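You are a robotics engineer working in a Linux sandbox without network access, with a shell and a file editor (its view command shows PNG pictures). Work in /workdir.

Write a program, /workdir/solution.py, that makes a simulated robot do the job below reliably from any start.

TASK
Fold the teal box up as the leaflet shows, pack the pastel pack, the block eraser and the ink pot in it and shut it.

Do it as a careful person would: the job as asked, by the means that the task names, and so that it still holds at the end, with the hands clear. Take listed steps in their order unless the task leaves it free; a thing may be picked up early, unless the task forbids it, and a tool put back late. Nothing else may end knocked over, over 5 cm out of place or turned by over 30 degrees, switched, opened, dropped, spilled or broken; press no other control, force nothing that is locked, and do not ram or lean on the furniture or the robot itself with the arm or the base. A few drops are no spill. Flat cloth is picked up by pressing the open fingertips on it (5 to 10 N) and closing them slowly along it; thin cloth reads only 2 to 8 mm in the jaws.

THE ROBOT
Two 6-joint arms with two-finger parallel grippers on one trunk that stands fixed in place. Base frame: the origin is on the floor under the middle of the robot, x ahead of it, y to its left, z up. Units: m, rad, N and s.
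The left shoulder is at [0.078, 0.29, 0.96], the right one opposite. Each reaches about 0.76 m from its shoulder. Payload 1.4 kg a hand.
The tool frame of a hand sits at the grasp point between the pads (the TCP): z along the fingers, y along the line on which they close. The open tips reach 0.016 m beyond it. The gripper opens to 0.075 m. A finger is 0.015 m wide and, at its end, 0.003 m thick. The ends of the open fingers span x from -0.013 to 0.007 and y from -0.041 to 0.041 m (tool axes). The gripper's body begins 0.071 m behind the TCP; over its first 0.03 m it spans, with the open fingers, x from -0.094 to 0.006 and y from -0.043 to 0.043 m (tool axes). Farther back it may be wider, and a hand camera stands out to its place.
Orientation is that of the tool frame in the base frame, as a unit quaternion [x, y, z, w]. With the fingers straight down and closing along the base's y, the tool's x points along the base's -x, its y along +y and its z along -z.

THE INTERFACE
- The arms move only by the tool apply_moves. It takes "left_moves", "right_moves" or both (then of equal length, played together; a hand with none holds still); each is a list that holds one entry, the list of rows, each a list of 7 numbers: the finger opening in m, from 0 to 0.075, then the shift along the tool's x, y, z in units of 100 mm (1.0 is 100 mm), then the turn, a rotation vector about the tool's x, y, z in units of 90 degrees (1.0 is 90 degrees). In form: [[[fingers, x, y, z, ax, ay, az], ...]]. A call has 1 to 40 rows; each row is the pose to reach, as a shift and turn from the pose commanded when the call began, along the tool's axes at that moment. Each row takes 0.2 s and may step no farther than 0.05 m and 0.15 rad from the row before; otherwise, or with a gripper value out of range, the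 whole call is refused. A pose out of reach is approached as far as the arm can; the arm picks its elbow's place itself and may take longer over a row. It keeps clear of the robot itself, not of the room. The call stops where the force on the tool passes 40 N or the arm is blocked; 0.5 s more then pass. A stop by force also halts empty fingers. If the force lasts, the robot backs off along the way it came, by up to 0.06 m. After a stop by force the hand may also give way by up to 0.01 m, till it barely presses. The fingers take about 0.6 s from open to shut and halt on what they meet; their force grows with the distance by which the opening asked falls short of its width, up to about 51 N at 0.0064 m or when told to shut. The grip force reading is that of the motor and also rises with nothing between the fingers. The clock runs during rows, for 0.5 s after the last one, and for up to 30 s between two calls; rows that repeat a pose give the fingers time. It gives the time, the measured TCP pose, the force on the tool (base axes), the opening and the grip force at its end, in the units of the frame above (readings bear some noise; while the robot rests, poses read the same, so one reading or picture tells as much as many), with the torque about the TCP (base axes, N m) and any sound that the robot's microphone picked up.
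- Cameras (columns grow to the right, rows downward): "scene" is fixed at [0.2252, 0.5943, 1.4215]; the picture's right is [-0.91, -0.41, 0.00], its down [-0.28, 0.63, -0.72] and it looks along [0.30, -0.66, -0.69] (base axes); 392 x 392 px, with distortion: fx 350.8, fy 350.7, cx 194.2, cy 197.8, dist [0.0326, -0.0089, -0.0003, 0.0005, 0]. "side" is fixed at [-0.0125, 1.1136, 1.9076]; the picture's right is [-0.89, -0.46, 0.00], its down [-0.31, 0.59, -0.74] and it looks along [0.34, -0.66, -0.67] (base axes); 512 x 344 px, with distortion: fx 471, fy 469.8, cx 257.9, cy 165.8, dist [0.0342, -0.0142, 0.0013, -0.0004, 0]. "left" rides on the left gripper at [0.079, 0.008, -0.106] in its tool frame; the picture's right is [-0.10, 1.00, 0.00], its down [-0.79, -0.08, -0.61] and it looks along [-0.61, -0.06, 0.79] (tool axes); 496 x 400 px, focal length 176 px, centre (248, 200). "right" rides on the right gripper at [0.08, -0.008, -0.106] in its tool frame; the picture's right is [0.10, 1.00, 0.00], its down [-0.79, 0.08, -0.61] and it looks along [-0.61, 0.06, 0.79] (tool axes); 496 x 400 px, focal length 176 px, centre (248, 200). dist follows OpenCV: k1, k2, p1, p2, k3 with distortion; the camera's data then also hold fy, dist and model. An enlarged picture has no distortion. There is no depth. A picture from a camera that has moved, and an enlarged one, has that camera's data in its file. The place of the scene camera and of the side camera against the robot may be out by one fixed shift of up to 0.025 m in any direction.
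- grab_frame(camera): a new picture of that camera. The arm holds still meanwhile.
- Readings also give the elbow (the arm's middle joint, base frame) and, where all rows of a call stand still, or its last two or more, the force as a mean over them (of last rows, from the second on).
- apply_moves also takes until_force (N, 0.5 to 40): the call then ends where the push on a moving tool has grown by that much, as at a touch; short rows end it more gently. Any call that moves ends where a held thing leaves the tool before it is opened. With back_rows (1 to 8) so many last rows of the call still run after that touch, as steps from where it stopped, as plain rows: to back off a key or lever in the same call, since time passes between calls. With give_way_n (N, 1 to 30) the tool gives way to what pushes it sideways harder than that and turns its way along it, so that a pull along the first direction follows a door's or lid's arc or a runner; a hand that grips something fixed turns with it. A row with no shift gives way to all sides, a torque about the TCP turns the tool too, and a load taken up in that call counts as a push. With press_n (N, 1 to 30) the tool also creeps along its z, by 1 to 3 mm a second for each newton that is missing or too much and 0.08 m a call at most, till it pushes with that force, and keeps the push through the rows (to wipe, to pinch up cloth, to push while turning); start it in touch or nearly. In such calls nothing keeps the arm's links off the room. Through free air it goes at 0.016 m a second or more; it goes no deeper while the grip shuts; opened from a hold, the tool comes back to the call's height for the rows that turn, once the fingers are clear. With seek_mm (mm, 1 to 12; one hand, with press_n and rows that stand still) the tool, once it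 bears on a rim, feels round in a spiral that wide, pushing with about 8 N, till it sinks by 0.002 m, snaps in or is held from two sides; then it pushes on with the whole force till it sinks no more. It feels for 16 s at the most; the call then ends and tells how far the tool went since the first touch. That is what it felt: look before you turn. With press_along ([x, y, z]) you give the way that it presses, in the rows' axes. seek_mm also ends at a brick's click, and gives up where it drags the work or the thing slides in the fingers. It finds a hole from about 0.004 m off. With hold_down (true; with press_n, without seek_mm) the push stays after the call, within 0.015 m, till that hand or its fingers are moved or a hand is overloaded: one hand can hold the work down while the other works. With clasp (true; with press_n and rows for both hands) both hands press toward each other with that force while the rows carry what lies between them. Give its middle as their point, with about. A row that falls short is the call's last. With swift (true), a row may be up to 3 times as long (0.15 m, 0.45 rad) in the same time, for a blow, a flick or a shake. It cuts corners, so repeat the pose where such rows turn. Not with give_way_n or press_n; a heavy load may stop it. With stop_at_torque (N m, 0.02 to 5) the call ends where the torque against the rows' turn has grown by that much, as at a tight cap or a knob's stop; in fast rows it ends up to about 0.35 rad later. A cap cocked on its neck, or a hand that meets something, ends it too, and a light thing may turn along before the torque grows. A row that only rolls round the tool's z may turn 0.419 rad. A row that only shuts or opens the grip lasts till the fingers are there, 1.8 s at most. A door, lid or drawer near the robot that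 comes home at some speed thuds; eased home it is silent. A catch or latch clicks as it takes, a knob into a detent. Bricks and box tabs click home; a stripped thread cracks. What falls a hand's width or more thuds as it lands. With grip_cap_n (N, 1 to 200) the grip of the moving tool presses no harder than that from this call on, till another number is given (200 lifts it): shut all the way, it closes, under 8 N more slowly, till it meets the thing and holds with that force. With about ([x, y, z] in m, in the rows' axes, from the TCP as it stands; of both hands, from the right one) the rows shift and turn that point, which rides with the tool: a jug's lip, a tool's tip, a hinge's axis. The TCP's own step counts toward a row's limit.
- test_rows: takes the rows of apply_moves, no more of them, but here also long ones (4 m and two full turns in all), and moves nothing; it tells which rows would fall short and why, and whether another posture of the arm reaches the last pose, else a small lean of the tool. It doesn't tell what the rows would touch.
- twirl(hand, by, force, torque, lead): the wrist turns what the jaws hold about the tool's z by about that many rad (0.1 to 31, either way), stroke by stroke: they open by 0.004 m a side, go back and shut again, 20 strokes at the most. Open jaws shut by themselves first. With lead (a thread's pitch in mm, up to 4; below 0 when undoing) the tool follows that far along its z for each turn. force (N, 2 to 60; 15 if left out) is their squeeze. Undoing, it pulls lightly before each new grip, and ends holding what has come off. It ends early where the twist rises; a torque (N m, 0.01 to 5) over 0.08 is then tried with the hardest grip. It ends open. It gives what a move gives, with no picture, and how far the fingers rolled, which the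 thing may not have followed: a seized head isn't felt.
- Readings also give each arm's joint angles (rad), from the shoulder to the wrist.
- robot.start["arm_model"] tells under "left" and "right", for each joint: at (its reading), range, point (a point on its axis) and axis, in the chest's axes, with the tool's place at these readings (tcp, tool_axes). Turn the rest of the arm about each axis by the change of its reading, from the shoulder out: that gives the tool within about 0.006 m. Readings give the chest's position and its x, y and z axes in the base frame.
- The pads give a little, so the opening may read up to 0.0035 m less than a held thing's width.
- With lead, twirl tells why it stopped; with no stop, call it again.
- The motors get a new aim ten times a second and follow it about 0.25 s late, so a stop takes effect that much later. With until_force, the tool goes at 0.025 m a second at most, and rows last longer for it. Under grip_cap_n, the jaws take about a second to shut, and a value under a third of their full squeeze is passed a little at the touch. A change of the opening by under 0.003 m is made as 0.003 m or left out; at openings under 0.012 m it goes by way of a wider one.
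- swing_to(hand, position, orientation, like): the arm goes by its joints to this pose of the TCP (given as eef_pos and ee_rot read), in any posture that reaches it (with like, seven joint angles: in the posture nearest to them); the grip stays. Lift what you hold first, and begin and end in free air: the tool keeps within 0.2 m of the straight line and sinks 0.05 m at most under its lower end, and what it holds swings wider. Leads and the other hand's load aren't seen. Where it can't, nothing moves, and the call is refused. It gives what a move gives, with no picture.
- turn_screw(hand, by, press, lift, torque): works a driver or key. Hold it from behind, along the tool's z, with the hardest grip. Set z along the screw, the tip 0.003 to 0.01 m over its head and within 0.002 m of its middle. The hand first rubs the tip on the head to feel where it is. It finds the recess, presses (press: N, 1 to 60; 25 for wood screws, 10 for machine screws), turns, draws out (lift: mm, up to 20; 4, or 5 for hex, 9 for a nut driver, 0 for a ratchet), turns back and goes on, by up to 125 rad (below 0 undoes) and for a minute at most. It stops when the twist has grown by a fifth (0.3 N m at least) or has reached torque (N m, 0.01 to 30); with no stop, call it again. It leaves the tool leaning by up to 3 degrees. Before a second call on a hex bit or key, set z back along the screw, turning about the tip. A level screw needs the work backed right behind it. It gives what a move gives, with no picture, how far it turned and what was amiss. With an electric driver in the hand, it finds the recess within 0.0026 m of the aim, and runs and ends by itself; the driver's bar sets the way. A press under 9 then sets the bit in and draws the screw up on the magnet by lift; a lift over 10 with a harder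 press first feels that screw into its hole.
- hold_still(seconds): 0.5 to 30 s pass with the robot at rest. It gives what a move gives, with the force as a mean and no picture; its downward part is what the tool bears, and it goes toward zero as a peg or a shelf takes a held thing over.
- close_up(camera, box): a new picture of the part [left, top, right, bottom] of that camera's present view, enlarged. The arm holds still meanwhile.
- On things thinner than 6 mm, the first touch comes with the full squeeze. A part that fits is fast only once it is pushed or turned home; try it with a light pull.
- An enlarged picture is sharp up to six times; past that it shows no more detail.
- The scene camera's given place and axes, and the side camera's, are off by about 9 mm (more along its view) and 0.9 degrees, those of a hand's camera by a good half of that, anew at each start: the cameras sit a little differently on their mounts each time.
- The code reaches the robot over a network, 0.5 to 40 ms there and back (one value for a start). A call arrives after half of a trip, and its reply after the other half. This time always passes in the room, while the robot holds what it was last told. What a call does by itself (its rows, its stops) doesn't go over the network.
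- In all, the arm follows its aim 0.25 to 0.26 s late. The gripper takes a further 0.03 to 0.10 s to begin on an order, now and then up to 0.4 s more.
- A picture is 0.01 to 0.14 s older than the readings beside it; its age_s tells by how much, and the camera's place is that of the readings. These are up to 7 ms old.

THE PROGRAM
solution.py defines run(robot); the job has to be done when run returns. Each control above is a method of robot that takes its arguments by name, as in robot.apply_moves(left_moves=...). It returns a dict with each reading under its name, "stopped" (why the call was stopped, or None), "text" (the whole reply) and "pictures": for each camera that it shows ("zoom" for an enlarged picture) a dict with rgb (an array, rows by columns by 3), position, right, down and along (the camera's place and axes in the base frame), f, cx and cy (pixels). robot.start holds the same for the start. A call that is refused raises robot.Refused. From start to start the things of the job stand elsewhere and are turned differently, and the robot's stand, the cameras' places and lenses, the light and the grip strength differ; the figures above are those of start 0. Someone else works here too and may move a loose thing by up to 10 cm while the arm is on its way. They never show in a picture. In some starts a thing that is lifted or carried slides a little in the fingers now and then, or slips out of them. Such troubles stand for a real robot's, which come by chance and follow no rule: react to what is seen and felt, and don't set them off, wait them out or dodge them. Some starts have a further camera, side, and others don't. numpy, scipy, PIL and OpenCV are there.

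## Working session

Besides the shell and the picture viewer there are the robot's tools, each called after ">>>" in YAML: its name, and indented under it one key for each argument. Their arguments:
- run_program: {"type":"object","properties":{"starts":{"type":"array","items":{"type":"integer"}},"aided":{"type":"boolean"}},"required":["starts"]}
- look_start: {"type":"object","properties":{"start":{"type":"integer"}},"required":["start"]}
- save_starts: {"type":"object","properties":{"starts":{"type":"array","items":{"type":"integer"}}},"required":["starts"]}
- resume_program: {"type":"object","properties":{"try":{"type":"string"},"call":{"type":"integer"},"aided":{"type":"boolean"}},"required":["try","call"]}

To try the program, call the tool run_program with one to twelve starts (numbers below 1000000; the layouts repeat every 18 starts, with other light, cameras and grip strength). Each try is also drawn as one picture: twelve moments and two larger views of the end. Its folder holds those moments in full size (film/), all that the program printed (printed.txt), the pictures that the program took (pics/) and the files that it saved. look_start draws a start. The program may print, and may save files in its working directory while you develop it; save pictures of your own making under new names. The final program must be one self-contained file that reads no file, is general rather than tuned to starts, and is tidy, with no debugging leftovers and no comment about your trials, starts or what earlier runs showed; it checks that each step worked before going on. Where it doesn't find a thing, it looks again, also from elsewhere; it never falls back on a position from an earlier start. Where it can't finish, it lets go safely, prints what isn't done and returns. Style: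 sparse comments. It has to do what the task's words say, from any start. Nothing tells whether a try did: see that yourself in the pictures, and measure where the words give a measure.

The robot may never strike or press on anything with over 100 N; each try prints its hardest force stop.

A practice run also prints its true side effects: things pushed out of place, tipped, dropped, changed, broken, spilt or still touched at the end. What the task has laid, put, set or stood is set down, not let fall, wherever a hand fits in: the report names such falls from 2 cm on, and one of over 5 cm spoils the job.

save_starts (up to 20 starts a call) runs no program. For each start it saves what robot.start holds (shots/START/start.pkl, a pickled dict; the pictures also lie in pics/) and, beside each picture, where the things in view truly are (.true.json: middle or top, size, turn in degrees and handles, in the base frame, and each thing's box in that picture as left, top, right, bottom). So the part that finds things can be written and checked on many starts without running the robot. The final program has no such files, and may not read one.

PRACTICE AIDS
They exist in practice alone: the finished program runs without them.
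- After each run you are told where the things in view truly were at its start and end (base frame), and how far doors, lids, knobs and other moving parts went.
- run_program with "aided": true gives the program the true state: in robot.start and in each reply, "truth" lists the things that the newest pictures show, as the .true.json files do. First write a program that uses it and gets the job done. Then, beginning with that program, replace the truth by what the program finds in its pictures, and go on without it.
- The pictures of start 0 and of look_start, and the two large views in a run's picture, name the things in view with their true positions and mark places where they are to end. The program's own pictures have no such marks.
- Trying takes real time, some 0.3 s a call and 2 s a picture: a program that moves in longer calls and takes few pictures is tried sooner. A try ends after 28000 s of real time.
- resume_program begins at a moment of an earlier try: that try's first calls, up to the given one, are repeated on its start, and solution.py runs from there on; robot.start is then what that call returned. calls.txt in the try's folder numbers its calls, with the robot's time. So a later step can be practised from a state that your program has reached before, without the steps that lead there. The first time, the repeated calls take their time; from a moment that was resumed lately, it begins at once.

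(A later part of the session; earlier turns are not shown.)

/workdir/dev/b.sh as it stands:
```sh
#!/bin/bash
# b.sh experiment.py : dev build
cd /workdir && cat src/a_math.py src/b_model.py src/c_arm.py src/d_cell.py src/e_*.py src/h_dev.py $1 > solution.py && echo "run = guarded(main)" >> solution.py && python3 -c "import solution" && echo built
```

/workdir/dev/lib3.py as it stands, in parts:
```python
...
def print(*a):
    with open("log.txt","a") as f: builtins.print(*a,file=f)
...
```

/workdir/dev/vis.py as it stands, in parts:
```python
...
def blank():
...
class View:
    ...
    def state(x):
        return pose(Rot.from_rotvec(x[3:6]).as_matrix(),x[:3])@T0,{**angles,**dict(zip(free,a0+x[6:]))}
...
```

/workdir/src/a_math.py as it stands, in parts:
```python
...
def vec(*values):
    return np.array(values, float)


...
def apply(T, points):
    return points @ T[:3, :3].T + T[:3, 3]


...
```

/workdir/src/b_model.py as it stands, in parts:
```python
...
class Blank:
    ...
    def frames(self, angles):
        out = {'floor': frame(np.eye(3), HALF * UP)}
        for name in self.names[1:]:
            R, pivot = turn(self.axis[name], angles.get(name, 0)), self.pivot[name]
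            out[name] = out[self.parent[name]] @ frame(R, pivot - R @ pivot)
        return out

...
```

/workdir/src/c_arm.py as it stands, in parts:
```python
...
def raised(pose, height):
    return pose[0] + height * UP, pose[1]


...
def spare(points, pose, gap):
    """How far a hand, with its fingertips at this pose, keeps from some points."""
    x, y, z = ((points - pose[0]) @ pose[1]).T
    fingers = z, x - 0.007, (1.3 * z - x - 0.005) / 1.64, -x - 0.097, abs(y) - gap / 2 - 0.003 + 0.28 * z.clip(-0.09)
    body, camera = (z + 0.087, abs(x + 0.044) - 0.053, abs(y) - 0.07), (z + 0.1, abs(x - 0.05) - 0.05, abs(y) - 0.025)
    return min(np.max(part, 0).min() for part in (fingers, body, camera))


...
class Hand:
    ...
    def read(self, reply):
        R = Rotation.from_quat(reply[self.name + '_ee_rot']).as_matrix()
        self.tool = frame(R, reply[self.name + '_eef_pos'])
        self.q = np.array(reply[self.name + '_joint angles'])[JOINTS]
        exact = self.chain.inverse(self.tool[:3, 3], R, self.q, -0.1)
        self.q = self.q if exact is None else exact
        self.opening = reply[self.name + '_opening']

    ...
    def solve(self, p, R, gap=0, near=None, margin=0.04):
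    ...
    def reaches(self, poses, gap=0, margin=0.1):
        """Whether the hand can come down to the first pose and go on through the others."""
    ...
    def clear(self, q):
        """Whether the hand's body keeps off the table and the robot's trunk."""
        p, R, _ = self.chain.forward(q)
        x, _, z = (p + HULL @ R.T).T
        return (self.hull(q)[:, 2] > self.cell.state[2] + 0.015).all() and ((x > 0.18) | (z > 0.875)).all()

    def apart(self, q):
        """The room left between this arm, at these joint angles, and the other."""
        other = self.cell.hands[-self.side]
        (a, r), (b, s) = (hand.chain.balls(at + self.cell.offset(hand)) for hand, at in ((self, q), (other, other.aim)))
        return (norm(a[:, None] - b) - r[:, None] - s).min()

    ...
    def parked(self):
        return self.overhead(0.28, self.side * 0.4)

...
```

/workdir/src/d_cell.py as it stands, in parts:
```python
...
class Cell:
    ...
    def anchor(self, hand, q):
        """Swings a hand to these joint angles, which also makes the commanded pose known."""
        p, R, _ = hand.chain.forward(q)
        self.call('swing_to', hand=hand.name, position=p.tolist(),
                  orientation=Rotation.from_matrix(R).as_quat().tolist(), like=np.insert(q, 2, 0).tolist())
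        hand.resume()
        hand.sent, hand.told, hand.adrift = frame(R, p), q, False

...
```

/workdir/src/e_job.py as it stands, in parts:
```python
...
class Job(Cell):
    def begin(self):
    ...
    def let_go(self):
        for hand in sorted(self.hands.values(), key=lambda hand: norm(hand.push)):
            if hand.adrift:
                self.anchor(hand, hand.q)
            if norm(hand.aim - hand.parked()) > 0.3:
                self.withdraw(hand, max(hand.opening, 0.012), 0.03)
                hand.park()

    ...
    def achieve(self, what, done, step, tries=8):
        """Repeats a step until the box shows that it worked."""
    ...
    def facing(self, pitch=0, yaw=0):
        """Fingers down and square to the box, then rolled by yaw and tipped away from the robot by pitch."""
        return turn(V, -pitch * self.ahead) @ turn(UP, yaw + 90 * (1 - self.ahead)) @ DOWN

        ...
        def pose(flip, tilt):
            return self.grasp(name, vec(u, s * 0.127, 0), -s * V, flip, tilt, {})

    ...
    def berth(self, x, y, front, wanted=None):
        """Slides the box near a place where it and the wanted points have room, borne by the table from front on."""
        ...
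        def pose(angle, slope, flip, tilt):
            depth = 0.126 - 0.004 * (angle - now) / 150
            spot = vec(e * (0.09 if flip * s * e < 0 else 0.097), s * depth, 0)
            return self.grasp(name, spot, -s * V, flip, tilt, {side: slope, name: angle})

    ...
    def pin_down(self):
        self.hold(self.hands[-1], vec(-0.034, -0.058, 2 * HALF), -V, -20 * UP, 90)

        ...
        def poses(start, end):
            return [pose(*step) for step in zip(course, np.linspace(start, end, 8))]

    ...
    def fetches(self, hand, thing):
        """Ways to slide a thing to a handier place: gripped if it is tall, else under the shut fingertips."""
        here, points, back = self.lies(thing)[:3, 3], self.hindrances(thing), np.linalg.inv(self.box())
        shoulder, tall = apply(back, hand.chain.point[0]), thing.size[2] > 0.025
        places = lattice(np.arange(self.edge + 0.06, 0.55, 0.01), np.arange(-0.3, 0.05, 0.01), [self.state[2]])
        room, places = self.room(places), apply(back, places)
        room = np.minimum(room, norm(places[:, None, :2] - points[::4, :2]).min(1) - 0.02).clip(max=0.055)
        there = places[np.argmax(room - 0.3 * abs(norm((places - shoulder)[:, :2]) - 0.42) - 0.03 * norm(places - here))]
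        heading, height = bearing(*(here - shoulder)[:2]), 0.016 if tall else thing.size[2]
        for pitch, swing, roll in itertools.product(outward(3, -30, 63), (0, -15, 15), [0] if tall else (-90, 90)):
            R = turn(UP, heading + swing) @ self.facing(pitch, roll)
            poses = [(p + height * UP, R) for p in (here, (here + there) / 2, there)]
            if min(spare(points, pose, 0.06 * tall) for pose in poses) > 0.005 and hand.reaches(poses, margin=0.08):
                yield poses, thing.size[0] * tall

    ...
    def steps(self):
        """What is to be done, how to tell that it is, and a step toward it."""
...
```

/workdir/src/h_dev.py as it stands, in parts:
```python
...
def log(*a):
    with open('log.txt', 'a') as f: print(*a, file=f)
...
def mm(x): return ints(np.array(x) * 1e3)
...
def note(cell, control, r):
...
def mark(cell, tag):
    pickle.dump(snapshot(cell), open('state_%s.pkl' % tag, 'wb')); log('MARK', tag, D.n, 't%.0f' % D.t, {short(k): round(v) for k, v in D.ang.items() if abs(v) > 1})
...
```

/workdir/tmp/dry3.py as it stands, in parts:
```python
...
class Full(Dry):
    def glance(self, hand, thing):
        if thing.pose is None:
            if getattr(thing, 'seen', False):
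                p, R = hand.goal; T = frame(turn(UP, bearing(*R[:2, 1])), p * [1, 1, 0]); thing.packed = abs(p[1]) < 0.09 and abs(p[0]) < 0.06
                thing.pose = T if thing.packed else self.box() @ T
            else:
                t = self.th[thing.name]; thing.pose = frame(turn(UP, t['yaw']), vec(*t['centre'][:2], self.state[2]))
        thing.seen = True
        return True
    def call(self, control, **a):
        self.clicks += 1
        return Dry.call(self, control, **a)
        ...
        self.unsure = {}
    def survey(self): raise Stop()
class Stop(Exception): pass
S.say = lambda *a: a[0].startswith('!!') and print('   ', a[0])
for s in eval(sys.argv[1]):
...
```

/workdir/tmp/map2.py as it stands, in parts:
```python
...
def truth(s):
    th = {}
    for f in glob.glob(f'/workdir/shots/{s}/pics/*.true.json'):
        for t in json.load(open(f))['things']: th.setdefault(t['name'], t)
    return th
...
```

```bash
cd /workdir && cat tmp/dry.py && cat > dev/m1.py <<'EOF'
def main(robot):
    j = Job(robot); note(j, 'start', robot.start)
    j.begin()
    log('begun', mm(j.state[:3]), 'edge %.3f' % j.edge)
    for i, (what, done, step) in enumerate(j.steps()):
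        j.achieve(what, done, step)
        mark(j, '%02d' % i)
    j.let_go()
    j.call('hold_still', seconds=3)
    mark(j, 'end')
EOF
dev/b.sh dev/m1.py && cd tmp && time python3 dry3.py "(0,4,11,13)" v
```

```text
"""Dry run: perfect tracking, no physics."""
from map2 import *
S.say = lambda *a: None
class Dry(Job):
    low = 1; jm = 9
    def call(self, control, **a):
        if control == 'apply_moves':
            for h in self.hands.values():
                if h.name + '_moves' in a: h.q, h.tool, h.opening = h.aim, h.sent, h.gap
        if control == 'swing_to':
            h = self.hands[1 if a['hand'] == 'left' else -1]; h.q = np.array(a['like'])[JOINTS]
        return dict(text='', stopped=None)
    def look(self, hand): self.unsure = {}
    def survey(self): raise Trouble('survey')
_expand = Hand.expand
def expand(self, stop, count):
    first = self.aim
    c = _expand(self, stop, count)
    for t in np.linspace(0, 1, min(count, 4) + 1)[1:]:
        q = first + t * (self.aim - first)
        self.cell.low = min(self.cell.low, self.apart(q))
    for k in c:
        p, R, _ = self.chain.forward(k[:6]); x, _, z = (p + HULL @ R.T).T
        self.cell.keep = min(getattr(self.cell, 'keep', 1), np.maximum(x - 0.165, z - 0.86).min())
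    return c
Hand.expand = expand
def dry(x, y, yaw, **angles):
    j = get(0); j.__class__ = Dry
    j.state[:] = 0; j.state[:4] = x, y, 0.74, np.radians(yaw); j.angles = {k.replace('_', ' '): v for k, v in angles.items()}
    for h in j.hands.values(): j.anchor(h, h.parked())
    return j
SID = dict(left_side=79, right_side=79)
EAR = dict(SID, left_front_ear=85, right_front_ear=85, left_back_ear=85, right_back_ear=85)
FRO = dict({k: 89 for k in EAR}, front=89, top=89, inner=89)
WIN = dict(FRO, left_wing=83, right_wing=83)
BAC = dict(WIN, back=38, lid=3)
FLA = dict(BAC, flap=79)
def attempt(j, f):
    plans = []
    S.log = lambda *a: plans.append(a)
    try: f(j)
    except Trouble as e: return 'X', plans
    return '%d/%d' % (min(j.low * 1e3, 99), min(j.keep * 1e3, 99)), plans
def front(j):
    j.raise_front(); j.clicks = 0; j.roll_front()
STEPS = dict(
    ears=(SID, lambda j: [j.fold_ear(s, e) for s in (-1, 1) for e in (1, -1)], lambda P: ','.join(p[2].split(',')[1] for p in P if p[0] == 'plan')),
    rock=(EAR, lambda j: j.rock(-1), lambda P: ' '.join('%d' % p[2] for p in P)),
    front=(dict(EAR, front=28), front, lambda P: ''),
    wings=(FRO, lambda j: [j.fold_up(s, 'wing') for s in (1, 1, -1, -1)], lambda P: ','.join(p[2][6:] for p in P[::2])),
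    back=(WIN, lambda j: j.raise_back(), lambda P: ' '.join(ints(p[1]) for p in P)),
    flap=(BAC, lambda j: j.fold_flap(), lambda P: ' '.join(ints(np.r_[p[1:4], p[4] * 100]) for p in P)),
    shut=(FLA, lambda j: (j.lower_lid(), j.tuck_flap()), lambda P: ''))
if __name__ == '__main__':
    for name in sys.argv[2:]:
        ang, f, show = STEPS[name]; print('==', name)
        xs = eval(sys.argv[1])
        for x in xs:
            row = []
            for y in 0.02, 0.07, 0.12, 0.17, 0.22:
                r, P = attempt(dry(x, y, 0, **ang), f); row.append('%-24s' % (r + ' ' + show(P)))
            print(x, *row, flush=True)
built
== 0 edge 0.230
    the left side 73/99 side pitch 0
   the right side 73/66 berth 360,110 0.0 cost 0.000 excess 0.082; side pitch 0
   right back ear 27/58  0,150 (80, 1, 0)
   ight front ear 61/11  20,150 (80, -1, -12)
    left back ear 13/54  0,125 (80, -1, 0);  91,150 (80, 1, 0)
   left front ear 24/16  0,100 (80, -1, 12);  57,150 (80, 1, 0)
   the front wall 23/9 (-1, 8) 62.0 0.06
    the left wing 67/39 berth 312,90 0.0 cost 0.000 excess 0.056; wing pitch 0
   the right wing 67/99 wing pitch 6; wing pitch 0
    the back wall 18/16 (5, 44)
   ld in the flap 30/36 -25 48 147 0
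   e block eraser 99/36 berth 365,100 0.0 cost 0.000 excess 0.056; block eraser 6 28 -233/16 75/16
   he pastel pack 99/99 pastel pack 6 45 54/12 75/12
    !! pack the ink pot: the right hand does not reach
  FAIL pack the ink pot  ['ink pot 3 34 23/30 23/30', 'ink pot 3 34 23/30 23/30']
== 4 edge 0.310
    the left side 76/99 side pitch 0
   the right side 73/79 berth 360,120 0.0 cost 0.003 excess 0.179; side pitch 0
   right back ear 27/71  0,150 (80, 1, 0)
   ight front ear 64/12  20,150 (80, -1, -12)
    left back ear 11/53  0,125 (80, -1, 0);  91,150 (80, 1, 0)
   left front ear 23/12  40,100 (80, -1, 0);  57,150 (80, 1, 0)
   the front wall 29/26 berth 430,130 0.0 cost 0.078 excess 0.121; (-1, 8) 62.0 0; berth 390,110 0.0 cost 0.030 excess 0.048
    the left wing 67/50 berth 312,90 0.0 cost 0.009 excess 0.077; wing pitch 0
   the right wing 67/99 wing pitch 6; wing pitch 0
    the back wall 19/46 berth 355,100 0.0 cost 0.040 excess 0.095; (5, 56)
   ld in the flap 25/72 -25 56 147 0
   he pastel pack 99/99 pastel pack 6 45 -22/0 75/0
   ck the ink pot 99/99 ink pot 6 34 26/32 90/32
    !! pack the block eraser: the right hand does not reach
  FAIL pack the block eraser  ['block eraser 3 0 -232/36 -232/36', 'block eraser 3 0 -232/36 -232/36']
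== 11 edge 0.195
    the left side 72/19 side pitch 0
   the right side 73/27 berth 360,110 0.0 cost 0.000 excess 0.082; side pitch 0
   right back ear 27/76  0,150 (80, 1, 0)
   ight front ear 61/10  40,150 (80, -1, -12)
    left back ear 13/54  0,125 (80, -1, 0);  91,150 (80, 1, 0)
   left front ear 24/27  0,100 (80, -1, 12);  57,150 (80, 1, 0)
   the front wall 23/10 (-1, 8) 62.0 0.06
    the left wing 67/53 berth 312,90 0.0 cost 0.000 excess 0.056; wing pitch 0
   the right wing 67/99 wing pitch 6; wing pitch 0
    the back wall 16/14 (5, 56)
   ld in the flap 23/34 -25 48 147 0
    !! pack the block eraser: no hand reaches
  FAIL pack the block eraser  ['berth 365,100 0.0 cost 0.000 excess 0.056', 'block eraser 3 0 -59/21 -59/21', 'block eraser 3 0 -59/21 -59/21']
== 13 edge 0.190
   the right side 73/75 side pitch 0
    the left side 71/57 berth 360,130 0.0 cost 0.008 excess 0.167; side pitch 0
   right back ear 27/54  0,150 (80, 1, 0)
   ight front ear 64/14  20,150 (80, -1, -12)
    left back ear 10/53  0,125 (80, -1, 0);  91,150 (80, 1, 0)
   left front ear 22/12  0,100 (80, -1, 12);  77,150 (80, 1, 0)
   the front wall 25/11 (-1, 8) 62.0 0.06
    the left wing 67/34 berth 312,120 0.0 cost 0.013 excess 0.054; wing pitch 0
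   the right wing 67/99 wing pitch 9; wing pitch 3
    !! raise the back wall: no hand reaches
  FAIL raise the back wall  []
real	0m39.757s
user	0m38.049s
sys	0m0.138s
```

```bash
cd /workdir/tmp && cat >> dry3.py <<'EOF'
EOF
python3 - <<'EOF'
import re
s=open('dry3.py').read()
s=s.replace("    def survey(self): raise Stop()","    def survey(self):\n        import traceback\n        if len(sys.argv) > 3: print(''.join(l for l in traceback.format_exc().splitlines(True) if 'File' not in l))\n        raise Stop()")
open('dry3.py','w').write(s)
EOF
python3 dry3.py "(0,4,11,13)" v v 2>&1 | grep -A14 '!!'
```

```text
    !! pack the ink pot: the right hand does not reach
Traceback (most recent call last):
solution.Trouble: the right hand does not reach

  FAIL pack the ink pot  ['ink pot 3 34 23/30 23/30', 'ink pot 3 34 23/30 23/30']
--
    !! pack the block eraser: the right hand does not reach
Traceback (most recent call last):
solution.Trouble: the right hand does not reach

  FAIL pack the block eraser  ['block eraser 3 0 -232/36 -232/36', 'block eraser 3 0 -232/36 -232/36']
--
    !! pack the block eraser: no hand reaches
Traceback (most recent call last):
solution.Trouble: no hand reaches

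  FAIL pack the block eraser  ['berth 365,100 0.0 cost 0.000 excess 0.056', 'block eraser 3 0 -59/21 -59/21', 'block eraser 3 0 -59/21 -59/21']
== 13 edge 0.190
   the right side 73/75 side pitch 0
    the left side 71/57 berth 360,130 0.0 cost 0.008 excess 0.167; side pitch 0
--
    !! raise the back wall: no hand reaches
Traceback (most recent call last):
solution.Trouble: no hand reaches

  FAIL raise the back wall  []
```

```bash
cd /workdir && python3 - <<'EOF'
s=open('src/e_job.py').read()
s=s.replace("""            if min(spare(points, pose, 0.06 * tall) for pose in poses) > 0.005 and hand.reaches(poses, margin=0.08):
                yield poses, thing.size[0] * tall""","""            way = [raised(poses[0], 0.025), *poses, raised(poses[-1], 0.025)]
            if min(spare(points, pose, 0.06 * tall) for pose in poses) > 0.005 and hand.reaches(way, margin=0.08):
                yield poses, thing.size[0] * tall""")
open('src/e_job.py','w').write(s)
EOF
dev/b.sh dev/m1.py; cd tmp; cat > dbg.py <<'EOF'
import sys
sys.argv = ['x', '()']
exec(open('dry3.py').read())
def upto(s, name):
    j = get(s); j.__class__ = Full; j.th = truth(s); j.was = {}
    for h in j.hands.values(): j.anchor(h, h.parked())
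    S.log = lambda *a: None
    for what, done, step in j.steps():
        if name in what: return j, done, step
        j.achieve(what, done, step)
EOF
cat > d4.py <<'EOF'
from dbg import *
j, done, step = upto(13, 'back wall')
j.berth(0.315, 0.1, -0.045); j.pin_down()
print(j.state[:4], j.hands[-1].goal)
hand = j.hands[1]; hand.finger = 0
course = np.linspace(0, 94, 8)
for way in itertools.product((5, 15, 25), (56, 50, 44)):
    q = None; out = []
    for a, pitch in zip(course, np.linspace(*way, 8)):
        T = j.blank.frames({**j.angles, 'back': a, 'left wing': 90})['left wing']
        q = hand.solve(apply(T, vec(0.165, 0.113, 0)), j.facing(pitch), 0, q, 0.14)
        out.append('X' if q is None else '%d%s' % (hand.apart(q) * 1e3, '' if hand.clear(q) else 'c'))
    print(way, out)
j, done, step = upto(11, 'eraser')
t = j.things[1]; print(t.pose)
S.log = print
step(); print(t.pose, j.state[:4]); print([t.pose[:2, 3] for t in j.things])
EOF
python3 d4.py
```

```text
built
[ 0.312  0.12   0.742 -0.   ] (array([-0.034, -0.058,  0.003]), array([[ 0.   , -1.   ,  0.   ],
       [-0.927,  0.   ,  0.375],
       [-0.375, -0.   , -0.927]]))
(5, 56) ['87', '74', '65', '58', '35', '21', '18', '17c']
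(5, 50) ['87', '74', '64', '60', '38', '22', '18', '15c']
(5, 44) ['87', '74', '63', '58', '41', '24', '17', '16c']
(15, 56) ['88', '79', '67', '52', '32', '20', '17', '17c']
(15, 50) ['88', '79', '70', '54', '35', '21', '18', '15c']
(15, 44) ['88', '78', '68', '57', '37', '23', '17', '16c']
(25, 56) ['75', '63', '52', '45', '30', '20', '17', '17c']
(25, 50) ['75', '65', '55', '49', '32', '20', '19', '15c']
(25, 44) ['75', '67', '59', '51', '34', '21', '17', '16c']
[[-0.958 -0.287  0.     0.215]
 [ 0.287 -0.958  0.    -0.141]
 [ 0.     0.     1.     0.741]
 [ 0.     0.     0.     1.   ]]
berth 365,100 0.0 cost 0.000 excess 0.056
plan block eraser 3 0 -59/21 -59/21
plan block eraser 3 0 -59/21 -59/21
[[ 0.859 -0.512  0.     0.3  ]
 [ 0.512  0.859  0.    -0.149]
 [ 0.     0.     1.     0.741]
 [ 0.     0.     0.     1.   ]] [ 0.365  0.1    0.741 -0.   ]
[array([ 0.303, -0.143]), array([ 0.3  , -0.149]), array([ 0.489, -0.108])]
```

```bash
cd /workdir && python3 - <<'EOF'
s=open('src/e_job.py').read()
s=s.replace("itertools.product((5, 15, 25), (56, 50, 44))","itertools.product((5, 15, 25), (56, 50, 44, 38, 32))")
open('src/e_job.py','w').write(s)
s=open('tmp/dry3.py').read()
s=s.replace("p, R = hand.goal; T","p, R = PUT[0]; T")
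s=s.replace("S.say = lambda *a: a[0].startswith('!!') and print('   ', a[0])","""PUT = [None]
def say(tag, *h):
    if tag == 'put': PUT[0] = h[0].goal
    if tag.startswith('!!'): print('   ', tag)
S.say = say""")
open('tmp/dry3.py','w').write(s)
EOF
dev/b.sh dev/m1.py; cd tmp; (python3 dry3.py "(0,1,2,3,4,5,6,7)" > d1.txt 2>&1 &  python3 dry3.py "(9,10,11,13,14,15,16,17)" > d2.txt 2>&1; wait; cat d1.txt d2.txt)
```

```text
built
== 0 edge 0.230
   e block eraser 99/36 berth 365,100 0.0 cost 0.000 excess 0.056; block eraser 6 28 -233/16 75/16
   he pastel pack 99/99 pastel pack 6 45 54/0 75/0
   ck the ink pot 99/99 ink pot 3 34 23/33 23/33; ink pot 6 34 23/16 90/16
== 1 edge 0.275
   e block eraser 99/58 berth 365,100 0.0 cost 0.000 excess 0.040; block eraser 6 28 21/16 75/16
   he pastel pack 99/99 pastel pack 3 0 -90/0 -90/0; pastel pack 6 45 90/0 75/0
   ck the ink pot 99/99 ink pot 3 34 15/33 15/33; ink pot 6 34 15/16 90/16
== 2 edge 0.225
   he pastel pack 99/22 berth 365,100 0.0 cost 0.000 excess 0.056; pastel pack 6 45 31/0 75/0
   e block eraser 99/99 block eraser 6 28 -235/16 75/16
   ck the ink pot 99/99 ink pot 6 34 12/16 90/16
== 3 edge 0.225
   e block eraser 99/40 berth 365,100 0.0 cost 0.000 excess 0.056; block eraser 6 28 3/16 75/16
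   ck the ink pot 99/99 ink pot 6 34 74/16 90/16
   he pastel pack 99/99 pastel pack 6 45 43/32 75/32
== 4 edge 0.310
   he pastel pack 99/99 pastel pack 6 45 -22/0 75/0
   ck the ink pot 99/99 ink pot 6 34 26/32 90/32
   e block eraser 99/62 block eraser 3 0 -67/39 -67/39; block eraser 6 28 -247/20 0/20
== 5 edge 0.290
   he pastel pack 99/57 berth 365,100 0.0 cost 0.000 excess 0.030; pastel pack 6 45 39/4 75/4
   e block eraser 99/99 block eraser 6 28 55/16 75/16
   ck the ink pot 99/99 ink pot 3 34 41/42 41/42; ink pot 6 34 41/16 90/16
== 6 edge 0.180
   he pastel pack 99/48 berth 365,100 0.0 cost 0.000 excess 0.050; pastel pack 6 45 87/0 75/0
   e block eraser 99/74 block eraser 6 28 -1/16 75/16
   ck the ink pot 99/99 ink pot 6 34 50/16 90/16
== 7 edge 0.185
   he pastel pack 99/16 berth 365,100 0.0 cost 0.000 excess 0.056; pastel pack 3 0 -50/0 -50/0; pastel pack 6 45 -230/0 75/0
   ck the ink pot 99/99 ink pot 6 34 56/16 90/16
   e block eraser 99/80 block eraser 6 28 55/20 0/20
== 9 edge 0.210
   he pastel pack 99/47 berth 365,100 0.0 cost 0.000 excess 0.050; pastel pack 6 45 -245/0 75/0
   e block eraser 99/99 block eraser 6 28 52/16 75/16
   ck the ink pot 99/99 ink pot 6 34 45/16 90/16
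== 10 edge 0.280
   he pastel pack 99/47 berth 365,100 0.0 cost 0.000 excess 0.040; pastel pack 6 45 -3/0 75/0
   e block eraser 99/99 block eraser 6 28 -47/16 75/16
   ck the ink pot 99/99 ink pot 6 34 36/20 90/20
== 11 edge 0.195
   e block eraser 99/15 berth 365,100 0.0 cost 0.000 excess 0.056; block eraser 3 0 -59/21 -59/21; block eraser 6 28 -239/16 75/16
   he pastel pack 99/34 pastel pack 6 45 20/0 75/0
   ck the ink pot 99/99 ink pot 6 34 27/16 90/16
== 13 edge 0.190
   he pastel pack 99/31 berth 365,140 0.0 cost 0.018 excess 0.083; pastel pack 6 45 68/4 -15/4
   ck the ink pot 99/74 ink pot 6 34 13/28 -255/28
   e block eraser 99/99 block eraser 6 28 67/28 -255/28
== 14 edge 0.225
   he pastel pack 99/54 berth 375,150 0.0 cost 0.037 excess 0.062; pastel pack 6 45 -257/20 75/20
   e block eraser 99/99 block eraser 6 28 76/24 75/24
   ck the ink pot 78/99 ink pot 6 34 24/24 75/24
== 15 edge 0.180
   he pastel pack 99/36 berth 365,100 0.0 cost 0.000 excess 0.056; pastel pack 6 45 14/0 75/0
   e block eraser 99/99 block eraser 6 28 31/16 75/16
   ck the ink pot 99/99 ink pot 6 34 83/20 90/20
== 16 edge 0.175
   he pastel pack 99/11 berth 365,100 0.0 cost 0.000 excess 0.061; pastel pack 3 0 -59/0 -59/0; berth 365,120 0.0 cost 0.008 excess 0.026; pastel pack 6 45 -239/0 -255/0
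   e block eraser 99/54 block eraser 6 28 -31/20 75/20
   ck the ink pot 95/99 ink pot 6 34 8/20 90/20
== 17 edge 0.170
   he pastel pack 99/13 berth 365,100 0.0 cost 0.000 excess 0.056; pastel pack 6 45 9/0 75/0
   ck the ink pot 99/99 ink pot 6 34 48/16 90/16
   e block eraser 99/65 block eraser 6 28 1/20 0/20
```

>>> run_program:
  starts: [0,1,4,7,13,15]
  aided: true

```text
start 0: the program ran to its end; ended at 706 s after 325 calls; force stops 1, the hardest at 60 N; side effects: none; picture: runs/054_start0/film.png
truly, at the start (base frame, m): teal box middle [0.411, 0.104, 0.741], turned -85.0 degrees; pastel pack middle [0.433, -0.11, 0.748], turned -36.0 degrees; teal box inside top [0.413, 0.104, 0.743], turned -85.0 degrees; block eraser middle [0.319, -0.12, 0.748], turned 38.0 degrees; ink pot middle [0.638, -0.056, 0.755], turned 167.0 degrees; teal box wall top middle [0.301, 0.094, 0.741], turned to -0.0 degrees (shut 90.0, open 0.0); teal box front wall middle [0.326, 0.096, 0.741], turned to -0.0 degrees (shut 90.0, open 0.0); teal box inner wall middle [0.276, 0.092, 0.741], turned to 0.0 degrees (shut 90.0, open 0.0); teal box left front ear middle [0.313, 0.219, 0.741], turned to -0.0 degrees (shut 90.0, open 0.0); teal box right front ear middle [0.334, -0.026, 0.741], turned to -0.0 degrees (shut 90.0, open 0.0); teal box left side middle [0.4, 0.227, 0.741], turned to 0.0 degrees (shut 90.0, open 0.0); teal box right side middle [0.422, -0.019, 0.741], turned to 0.0 degrees (shut 90.0, open 0.0); teal box back wall middle [0.496, 0.111, 0.741], turned to -0.0 degrees (shut 90.0, open 0.0); teal box left back ear middle [0.485, 0.234, 0.741], turned to 0.0 degrees (shut 90.0, open 0.0); teal box right back ear middle [0.506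, -0.011, 0.741], turned to 0.0 degrees (shut 90.0, open 0.0); teal box lid middle [0.577, 0.118, 0.741], turned to -0.0 degrees (shut 90.0, open 0.0)
truly, at the end (base frame, m): teal box middle [0.349, 0.115, 0.742], turned -89.0 degrees; pastel pack middle [0.433, -0.11, 0.748], turned -36.0 degrees; teal box inside top [0.351, 0.115, 0.743], turned -89.0 degrees; block eraser middle [0.319, -0.12, 0.748], turned 38.0 degrees; ink pot middle [0.638, -0.056, 0.755], turned 167.0 degrees; teal box left side middle [0.347, 0.222, 0.763], turned to 75.6 degrees (shut 90.0, open 0.0); teal box left front ear middle [0.285, 0.195, 0.769], turned to 85.5 degrees (shut 90.0, open 0.0); teal box left back ear middle [0.41, 0.2, 0.768], turned to 85.7 degrees (shut 90.0, open 0.0); teal box front wall middle [0.267, 0.114, 0.753], turned to 32.5 degrees (shut 90.0, open 0.0); teal box inner wall middle [0.245, 0.113, 0.791], turned to 32.2 degrees (shut 90.0, open 0.0); teal box wall top middle [0.247, 0.113, 0.768], turned to 24.9 degrees (shut 90.0, open 0.0); teal box back wall middle [0.435, 0.117, 0.742], turned to -0.0 degrees (shut 90.0, open 0.0); teal box left lid wing middle [0.516, 0.231, 0.742], turned to 0.1 degrees (shut 90.0, open 0.0); folded red t-shirt middle [0.445, 0.42, 0.771], turned -89.0 degrees; teal box right front ear middle [0.286, 0.034, 0.769], turned to 80.1 degrees (shut 90.0, open 0.0); teal box right back ear middle [0.414, 0.033, 0.768], turned to 83.9 degrees (shut 90.0, open 0.0)
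truly, parts that move: teal box wall top turns from 90 (shut) to 0 (open) degrees: -0 at the start, -2.7 to 95.8 on the way, 24.9 at the end; teal box front wall turns from 90 (shut) to 0 (open) degrees: -0 at the start, -0 to 91.5 on the way, 32.5 at the end; teal box inner wall turns from 90 (shut) to 0 (open) degrees: 0 at the start, -1.5 to 110.5 on the way, 32.2 at the end; teal box left front ear turns from 90 (shut) to 0 (open) degrees: -0 at the start, -0 to 146.5 on the way, 85.5 at the end; teal box right front ear turns from 90 (shut) to 0 (open) degrees: -0 at the start, -0.1 to 144.9 on the way, 80.1 at the end; teal box left side turns from 90 (shut) to 0 (open) degrees: 0 at the start, 0 to 133.1 on the way, 75.6 at the end; teal box right side turns from 90 (shut) to 0 (open) degrees: 0 at the start, 0 to 133.2 on the way, 78.8 at the end; teal box back wall turns from 90 (shut) to 0 (open) degrees: -0 at the start, -0.8 to 0.4 on the way, -0 at the end

start 1: the program ran to its end; ended at 724 s after 331 calls; force stops 0; side effects: none; picture: runs/054_start1/film.png
truly, at the start (base frame, m): teal box middle [0.458, 0.07, 0.741], turned -98.0 degrees; pastel pack middle [0.592, -0.158, 0.748], turned 8.0 degrees; teal box inside top [0.459, 0.07, 0.743], turned -98.0 degrees; block eraser middle [0.444, -0.137, 0.748], turned -69.0 degrees; ink pot middle [0.689, -0.136, 0.755], turned -34.0 degrees; teal box inner wall middle [0.324, 0.088, 0.741], turned to 0.0 degrees (shut 90.0, open 0.0); teal box wall top middle [0.348, 0.085, 0.741], turned to -0.0 degrees (shut 90.0, open 0.0); teal box front wall middle [0.373, 0.081, 0.741], turned to -0.0 degrees (shut 90.0, open 0.0); teal box left front ear middle [0.387, 0.204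, 0.741], turned to -0.0 degrees (shut 90.0, open 0.0); teal box right front ear middle [0.354, -0.04, 0.741], turned to -0.0 degrees (shut 90.0, open 0.0); teal box right side middle [0.441, -0.052, 0.741], turned to 0.0 degrees (shut 90.0, open 0.0); teal box left side middle [0.474, 0.192, 0.741], turned to 0.0 degrees (shut 90.0, open 0.0); teal box right back ear middle [0.526, -0.063, 0.741], turned to 0.0 degrees (shut 90.0, open 0.0); teal box back wall middle [0.543, 0.059, 0.741], turned to -0.0 degrees (shut 90.0, open 0.0); teal box left back ear middle [0.558, 0.181, 0.741], turned to 0.0 degrees (shut 90.0, open 0.0); teal box right lid wing middle [0.61, -0.064, 0.741], turned to 0.0 degrees (shut 90.0, open 0.0)
truly, at the end (base frame, m): teal box middle [0.269, 0.03, 0.741], turned -74.0 degrees; pastel pack middle [0.592, -0.158, 0.748], turned 8.0 degrees; teal box inside top [0.271, 0.031, 0.743], turned -74.0 degrees; block eraser middle [0.444, -0.137, 0.748], turned -69.0 degrees; ink pot middle [0.689, -0.136, 0.755], turned -34.0 degrees; folded red t-shirt middle [0.495, 0.371, 0.771], turned -89.0 degrees; folded red t-shirt middle [0.505, 0.374, 0.75], turned -91.0 degrees; teal box left lid wing middle [0.405, 0.17, 0.757], turned to 88.8 degrees (shut 90.0, open 0.0); teal box left side middle [0.241, 0.128, 0.763], turned to 89.3 degrees (shut 90.0, open 0.0); teal box left back ear middle [0.307, 0.122, 0.763], turned to 86.8 degrees (shut 90.0, open 0.0); teal box right side middle [0.297, -0.068, 0.763], turned to 89.1 degrees (shut 90.0, open 0.0); teal box left front ear middle [0.19, 0.085, 0.763], turned to 89.5 degrees (shut 90.0, open 0.0); teal box right front ear middle [0.231, -0.059, 0.763], turned to 89.5 degrees (shut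 90.0, open 0.0); teal box right back ear middle [0.359, -0.027, 0.763], turned to 65.2 degrees (shut 90.0, open 0.0); painting t-shirt middle [0.567, 0.624, 0.766], its own corners (two of the hem, then the upper outer ends) [[0.585, 0.616, 0.741], [0.551, 0.675, 0.741], [0.529, 0.711, 0.745], [0.633, 0.551, 0.741]], the middle of its top edge [0.567, 0.739, 0.741], 24% lying open; teal box back wall middle [0.352, 0.054, 0.742], turned to -0.2 degrees (shut 90.0, open 0.0)
truly, parts that move: teal box inner wall turns from 90 (shut) to 0 (open) degrees: 0 at the start, 0 to 110.1 on the way, 92.3 at the end; teal box wall top turns from 90 (shut) to 0 (open) degrees: -0 at the start, -0 to 94.7 on the way, 86.8 at the end; teal box front wall turns from 90 (shut) to 0 (open) degrees: -0 at the start, -0 to 91.5 on the way, 89.3 at the end; teal box left front ear turns from 90 (shut) to 0 (open) degrees: -0 at the start, -1.2 to 143.6 on the way, 89.5 at the end; teal box right front ear turns from 90 (shut) to 0 (open) degrees: -0 at the start, -2.5 to 147.1 on the way, 89.5 at the end; teal box right side turns from 90 (shut) to 0 (open) degrees: 0 at the start, 0 to 135.6 on the way, 89.1 at the end; teal box left side turns from 90 (shut) to 0 (open) degrees: 0 at the start, 0 to 134.8 on the way, 89.3 at the end; teal box right back ear turns from 90 (shut) to 0 (open) degrees: 0 at the start, -2.5 to 144.1 on the way, 65.2 at the end

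start 4: the program ran to its end; ended at 822 s after 418 calls; force stops 0; side effects: kit box right back ear is still touched; picture: runs/054_start4/film.png
truly, at the start (base frame, m): teal box middle [0.5, 0.12, 0.741], turned -74.0 degrees; pastel pack middle [0.429, -0.11, 0.748], turned -114.0 degrees; teal box inside top [0.501, 0.12, 0.743], turned -74.0 degrees; block eraser middle [0.705, -0.044, 0.748], turned -92.0 degrees; ink pot middle [0.622, -0.057, 0.755], turned -64.0 degrees; teal box right front ear middle [0.448, -0.023, 0.741], turned to -0.0 degrees (shut 90.0, open 0.0); teal box inner wall middle [0.37, 0.083, 0.741], turned to 0.0 degrees (shut 90.0, open 0.0); teal box left front ear middle [0.382, 0.214, 0.741], turned to -0.0 degrees (shut 90.0, open 0.0); teal box wall top middle [0.393, 0.09, 0.741], turned to -0.0 degrees (shut 90.0, open 0.0); teal box front wall middle [0.417, 0.096, 0.741], turned to -0.0 degrees (shut 90.0, open 0.0); teal box right side middle [0.533, 0.001, 0.741], turned to 0.0 degrees (shut 90.0, open 0.0); teal box left side middle [0.466, 0.238, 0.741], turned to 0.0 degrees (shut 90.0, open 0.0); teal box right back ear middle [0.615, 0.024, 0.741], turned to 0.0 degrees (shut 90.0, open 0.0); teal box left back ear middle [0.548, 0.261, 0.741], turned to 0.0 degrees (shut 90.0, open 0.0); teal box back wall middle [0.582, 0.143, 0.741], turned to -0.0 degrees (shut 90.0, open 0.0); folded red t-shirt middle [0.545, 0.42, 0.771], turned -89.0 degrees
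truly, at the end (base frame, m): teal box middle [0.222, -0.442, 0.972], turned -126.0 degrees; pastel pack middle [0.429, -0.11, 0.748], turned -114.0 degrees; block eraser middle [0.705, -0.044, 0.748], turned -92.0 degrees; ink pot middle [0.622, -0.057, 0.755], turned -64.0 degrees; teal box back wall middle [0.306, -0.455, 0.981], turned to 0.0 degrees (shut 90.0, open 0.0); teal box left back ear middle [0.297, -0.416, 0.908], turned to 83.7 degrees (shut 90.0, open 0.0); teal box right back ear middle [0.294, -0.453, 1.083], turned to 5.4 degrees (shut 90.0, open 0.0); teal box inner wall middle [0.168, -0.412, 0.97], turned to 90.4 degrees (shut 90.0, open 0.0); teal box wall top middle [0.167, -0.391, 0.974], turned to 88.6 degrees (shut 90.0, open 0.0); teal box right side middle [0.21, -0.44, 1.075], turned to 89.0 degrees (shut 90.0, open 0.0); teal box front wall middle [0.161, -0.411, 0.969], turned to 89.3 degrees (shut 90.0, open 0.0); teal box left side middle [0.238, -0.402, 0.877], turned to 89.1 degrees (shut 90.0, open 0.0); teal box right front ear middle [0.154, -0.426, 1.042], turned to 89.5 degrees (shut 90.0, open 0.0); teal box lid middle [0.385, -0.467, 0.99], turned to -0.1 degrees (shut 90.0, open 0.0); teal box left front ear middle [0.175, -0.397, 0.897], turned to 89.5 degrees (shut 90.0, open 0.0); teal box right lid wing middle [0.376, -0.47, 1.088], turned to 90.2 degrees (shut 90.0, open 0.0)
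truly, parts that move: teal box right front ear turns from 90 (shut) to 0 (open) degrees: -0 at the start, -3.2 to 143.8 on the way, 89.5 at the end; teal box inner wall turns from 90 (shut) to 0 (open) degrees: 0 at the start, -0.1 to 109.9 on the way, 90.4 at the end; teal box left front ear turns from 90 (shut) to 0 (open) degrees: -0 at the start, -0 to 146.3 on the way, 89.5 at the end; teal box wall top turns from 90 (shut) to 0 (open) degrees: -0 at the start, -0.1 to 97.4 on the way, 88.6 at the end; teal box front wall turns from 90 (shut) to 0 (open) degrees: -0 at the start, -0.2 to 91.5 on the way, 89.3 at the end; teal box right side turns from 90 (shut) to 0 (open) degrees: 0 at the start, 0 to 135.9 on the way, 89 at the end; teal box left side turns from 90 (shut) to 0 (open) degrees: 0 at the start, 0 to 132.8 on the way, 89.1 at the end; teal box right back ear turns from 90 (shut) to 0 (open) degrees: 0 at the start, -3.2 to 145.4 on the way, 5.4 at the end

start 7: the program ran to its end; ended at 530 s after 259 calls; force stops 0; side effects: none; picture: runs/054_start7/film.png
truly, at the start (base frame, m): teal box middle [0.362, 0.113, 0.741], turned -115.0 degrees; pastel pack middle [0.26, -0.142, 0.748], turned 105.0 degrees; teal box inside top [0.364, 0.112, 0.743], turned -115.0 degrees; block eraser middle [0.543, -0.131, 0.748], turned 146.0 degrees; ink pot middle [0.404, -0.105, 0.755], turned 149.0 degrees; teal box front wall middle [0.284, 0.149, 0.741], turned to -0.0 degrees (shut 90.0, open 0.0); teal box wall top middle [0.262, 0.159, 0.741], turned to -0.0 degrees (shut 90.0, open 0.0); teal box inner wall middle [0.24, 0.17, 0.741], turned to 0.0 degrees (shut 90.0, open 0.0); teal box right front ear middle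 [0.231, 0.038, 0.741], turned to -0.0 degrees (shut 90.0, open 0.0); teal box right side middle [0.31, 0.001, 0.741], turned to 0.0 degrees (shut 90.0, open 0.0); teal box back wall middle [0.44, 0.077, 0.741], turned to -0.0 degrees (shut 90.0, open 0.0); teal box left front ear middle [0.334, 0.261, 0.741], turned to -0.0 degrees (shut 90.0, open 0.0); teal box left side middle [0.414, 0.225, 0.741], turned to 0.0 degrees (shut 90.0, open 0.0); teal box right back ear middle [0.388, -0.034, 0.741], turned to 0.0 degrees (shut 90.0, open 0.0); teal box left back ear middle [0.491, 0.189, 0.741], turned to 0.0 degrees (shut 90.0, open 0.0); teal box lid middle [0.513, 0.043, 0.741], turned to -0.0 degrees (shut 90.0, open 0.0)
truly, at the end (base frame, m): teal box middle [0.458, 0.079, 0.742], turned -114.0 degrees; pastel pack middle [0.26, -0.142, 0.748], turned 105.0 degrees; teal box inside top [0.459, 0.079, 0.743], turned -114.0 degrees; block eraser middle [0.543, -0.133, 0.748], turned 145.0 degrees; ink pot middle [0.404, -0.105, 0.755], turned 149.0 degrees; teal box left side middle [0.501, 0.177, 0.762], turned to 75.3 degrees (shut 90.0, open 0.0); teal box left front ear middle [0.433, 0.179, 0.769], turned to 84.4 degrees (shut 90.0, open 0.0); teal box left back ear middle [0.55, 0.129, 0.768], turned to 83.4 degrees (shut 90.0, open 0.0); teal box front wall middle [0.386, 0.111, 0.758], turned to 47.8 degrees (shut 90.0, open 0.0); teal box wall top middle [0.371, 0.118, 0.776], turned to 0.4 degrees (shut 90.0, open 0.0); teal box inner wall middle [0.356, 0.125, 0.794], turned to 0.5 degrees (shut 90.0, open 0.0); teal box back wall middle [0.536, 0.044, 0.742], turned to -0.0 degrees (shut 90.0, open 0.0); teal box left lid wing middle [0.658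, 0.113, 0.742], turned to 0.3 degrees (shut 90.0, open 0.0); teal box right front ear middle [0.365, 0.026, 0.773], turned to 85.1 degrees (shut 90.0, open 0.0); teal box lid middle [0.609, 0.011, 0.742], turned to 0.0 degrees (shut 90.0, open 0.0); teal box right back ear middle [0.48, -0.028, 0.771], turned to 82.2 degrees (shut 90.0, open 0.0)
truly, parts that move: teal box front wall turns from 90 (shut) to 0 (open) degrees: -0 at the start, -0 to 94.7 on the way, 47.8 at the end; teal box wall top turns from 90 (shut) to 0 (open) degrees: -0 at the start, -0 to 8.2 on the way, 0.4 at the end; teal box inner wall turns from 90 (shut) to 0 (open) degrees: 0 at the start, 0 to 6.8 on the way, 0.5 at the end; teal box right front ear turns from 90 (shut) to 0 (open) degrees: -0 at the start, -0.6 to 144.5 on the way, 85.1 at the end; teal box right side turns from 90 (shut) to 0 (open) degrees: 0 at the start, 0 to 134.4 on the way, 64.4 at the end; teal box back wall turns from 90 (shut) to 0 (open) degrees: -0 at the start, -0.8 to 0.2 on the way, -0 at the end; teal box left front ear turns from 90 (shut) to 0 (open) degrees: -0 at the start, -2.8 to 143.4 on the way, 84.4 at the end; teal box left side turns from 90 (shut) to 0 (open) degrees: 0 at the start, 0 to 135.7 on the way, 75.3 at the end

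start 13: the program ran to its end; ended at 713 s after 379 calls; force stops 0; side effects: none; picture: runs/054_start13/film.png
truly, at the start (base frame, m): teal box middle [0.392, 0.167, 0.742], turned -108.0 degrees; pastel pack middle [0.302, -0.051, 0.748], turned 155.0 degrees; teal box inside top [0.394, 0.166, 0.743], turned -108.0 degrees; block eraser middle [0.578, -0.058, 0.748], turned -28.0 degrees; ink pot middle [0.397, -0.092, 0.755], turned 95.0 degrees; teal box front wall middle [0.311, 0.193, 0.742], turned to -0.1 degrees (shut 90.0, open 0.0); teal box wall top middle [0.287, 0.201, 0.742], turned to 0.0 degrees (shut 90.0, open 0.0); teal box inner wall middle [0.264, 0.209, 0.742], turned to 0.0 degrees (shut 90.0, open 0.0); teal box left front ear middle [0.347, 0.311, 0.742], turned to -0.0 degrees (shut 90.0, open 0.0); teal box left side middle [0.431, 0.284, 0.742], turned to -0.0 degrees (shut 90.0, open 0.0); teal box right front ear middle [0.27, 0.077, 0.742], turned to -0.0 degrees (shut 90.0, open 0.0); teal box back wall middle [0.474, 0.14, 0.742], turned to -0.0 degrees (shut 90.0, open 0.0); teal box right side middle [0.354, 0.05, 0.742], turned to -0.0 degrees (shut 90.0, open 0.0); teal box left back ear middle [0.511, 0.257, 0.742], turned to 0.0 degrees (shut 90.0, open 0.0); folded red t-shirt middle [0.395, 0.42, 0.771], turned -89.0 degrees; teal box right back ear middle [0.435, 0.023, 0.742], turned to 0.0 degrees (shut 90.0, open 0.0)
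truly, at the end (base frame, m): teal box middle [0.342, 0.121, 0.742], turned -93.0 degrees; pastel pack middle [0.303, -0.054, 0.748], turned 156.0 degrees; teal box inside top [0.344, 0.121, 0.743], turned -93.0 degrees; block eraser middle [0.578, -0.058, 0.748], turned -28.0 degrees; ink pot middle [0.397, -0.092, 0.755], turned 95.0 degrees; folded red t-shirt middle [0.395, 0.42, 0.771], turned -89.0 degrees; folded red t-shirt middle [0.405, 0.424, 0.75], turned -91.0 degrees; teal box left side middle [0.349, 0.225, 0.763], turned to 82.1 degrees (shut 90.0, open 0.0); teal box left front ear middle [0.282, 0.203, 0.766], turned to 81.0 degrees (shut 90.0, open 0.0); teal box left back ear middle [0.41, 0.198, 0.766], turned to 85.8 degrees (shut 90.0, open 0.0); teal box inner wall middle [0.213, 0.129, 0.77], turned to 1.1 degrees (shut 90.0, open 0.0); teal box wall top middle [0.235, 0.128, 0.759], turned to 1.0 degrees (shut 90.0, open 0.0); teal box front wall middle [0.258, 0.126, 0.75], turned to 22.5 degrees (shut 90.0, open 0.0); teal box left lid wing middle [0.518, 0.224, 0.742], turned to 0.1 degrees (shut 90.0, open 0.0); painting t-shirt middle [0.467, 0.674, 0.766], its own corners (two of the hem, then the upper outer ends) [[0.485, 0.666, 0.741], [0.451, 0.725, 0.741], [0.429, 0.761, 0.745], [0.533, 0.601, 0.741]], the middle of its top edge [0.467, 0.789, 0.741], 24% lying open; teal box back wall middle [0.428, 0.116, 0.742], turned to -0.0 degrees (shut 90.0, open 0.0)
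truly, parts that move: teal box front wall turns from 90 (shut) to 0 (open) degrees: -0.1 at the start, -0.1 to 48.5 on the way, 22.5 at the end; teal box wall top turns from 90 (shut) to 0 (open) degrees: 0 at the start, 0 to 6.5 on the way, 1 at the end; teal box inner wall turns from 90 (shut) to 0 (open) degrees: 0 at the start, 0 to 5.3 on the way, 1.1 at the end; teal box left front ear turns from 90 (shut) to 0 (open) degrees: -0 at the start, -21.4 to 139.2 on the way, 81 at the end; teal box left side turns from 90 (shut) to 0 (open) degrees: -0 at the start, -0 to 143.6 on the way, 82.1 at the end; teal box right front ear turns from 90 (shut) to 0 (open) degrees: -0 at the start, -2.1 to 148.9 on the way, 88 at the end; teal box back wall turns from 90 (shut) to 0 (open) degrees: -0 at the start, -0.7 to 0.5 on the way, -0 at the end; teal box right side turns from 90 (shut) to 0 (open) degrees: -0 at the start, -0 to 135.4 on the way, 80.8 at the end

start 15: the program ran to its end; ended at 987 s after 497 calls; force stops 0; side effects: none; picture: runs/054_start15/film.png
truly, at the start (base frame, m): teal box middle [0.399, 0.13, 0.741], turned -80.0 degrees; pastel pack middle [0.305, -0.082, 0.748], turned -77.0 degrees; teal box inside top [0.401, 0.13, 0.743], turned -80.0 degrees; block eraser middle [0.453, -0.114, 0.748], turned 121.0 degrees; ink pot middle [0.527, -0.081, 0.755], turned 158.0 degrees; teal box front wall middle [0.315, 0.114, 0.741], turned to -0.0 degrees (shut 90.0, open 0.0); teal box wall top middle [0.29, 0.11, 0.741], turned to -0.0 degrees (shut 90.0, open 0.0); teal box inner wall middle [0.266, 0.105, 0.741], turned to 0.0 degrees (shut 90.0, open 0.0); teal box left front ear middle [0.29, 0.235, 0.741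], turned to -0.0 degrees (shut 90.0, open 0.0); teal box right front ear middle [0.335, -0.007, 0.741], turned to -0.0 degrees (shut 90.0, open 0.0); teal box left side middle [0.377, 0.251, 0.741], turned to 0.0 degrees (shut 90.0, open 0.0); teal box right side middle [0.421, 0.009, 0.741], turned to 0.0 degrees (shut 90.0, open 0.0); teal box back wall middle [0.483, 0.145, 0.741], turned to -0.0 degrees (shut 90.0, open 0.0); teal box left back ear middle [0.461, 0.266, 0.741], turned to 0.0 degrees (shut 90.0, open 0.0); teal box right back ear middle [0.505, 0.024, 0.741], turned to 0.0 degrees (shut 90.0, open 0.0); teal box lid middle [0.562, 0.16, 0.741], turned to -0.0 degrees (shut 90.0, open 0.0)
truly, at the end (base frame, m): teal box middle [0.364, 0.094, 0.741], turned -90.0 degrees; pastel pack middle [0.368, 0.052, 0.751], turned -15.0 degrees; teal box inside top [0.366, 0.094, 0.743], turned -90.0 degrees; block eraser middle [0.38, 0.117, 0.751], turned 150.0 degrees; ink pot middle [0.527, -0.081, 0.755], turned 158.0 degrees; folded red t-shirt middle [0.395, 0.42, 0.771], turned -89.0 degrees; folded red t-shirt middle [0.405, 0.424, 0.75], turned -91.0 degrees; teal box left side middle [0.364, 0.195, 0.763], turned to 89.2 degrees (shut 90.0, open 0.0); teal box left front ear middle [0.303, 0.168, 0.763], turned to 89.5 degrees (shut 90.0, open 0.0); teal box left lid wing middle [0.506, 0.191, 0.814], turned to 88.1 degrees (shut 90.0, open 0.0); teal box left back ear middle [0.426, 0.171, 0.763], turned to 86.3 degrees (shut 90.0, open 0.0); teal box wall top middle [0.303, 0.094, 0.785], turned to 83.8 degrees (shut 90.0, open 0.0); teal box inner wall middle [0.307, 0.094, 0.764], turned to 95.2 degrees (shut 90.0, open 0.0); teal box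 front wall middle [0.3, 0.094, 0.763], turned to 89.3 degrees (shut 90.0, open 0.0); painting t-shirt middle [0.467, 0.674, 0.766], its own corners (two of the hem, then the upper outer ends) [[0.485, 0.666, 0.741], [0.451, 0.725, 0.741], [0.429, 0.761, 0.745], [0.533, 0.601, 0.741]], the middle of its top edge [0.467, 0.789, 0.741], 24% lying open; teal box back wall middle [0.446, 0.094, 0.754], turned to 34.8 degrees (shut 90.0, open 0.0)
truly, parts that move: teal box front wall turns from 90 (shut) to 0 (open) degrees: -0 at the start, -0 to 91.5 on the way, 89.3 at the end; teal box wall top turns from 90 (shut) to 0 (open) degrees: -0 at the start, -0 to 93.1 on the way, 83.8 at the end; teal box inner wall turns from 90 (shut) to 0 (open) degrees: 0 at the start, 0 to 110.9 on the way, 95.2 at the end; teal box left front ear turns from 90 (shut) to 0 (open) degrees: -0 at the start, -0 to 144.7 on the way, 89.5 at the end; teal box right front ear turns from 90 (shut) to 0 (open) degrees: -0 at the start, -1.5 to 146 on the way, 89.5 at the end; teal box left side turns from 90 (shut) to 0 (open) degrees: 0 at the start, 0 to 133.3 on the way, 89.2 at the end; teal box right side turns from 90 (shut) to 0 (open) degrees: 0 at the start, 0 to 135 on the way, 88.7 at the end; teal box back wall turns from 90 (shut) to 0 (open) degrees: -0 at the start, -0.8 to 85.1 on the way, 34.8 at the end
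```

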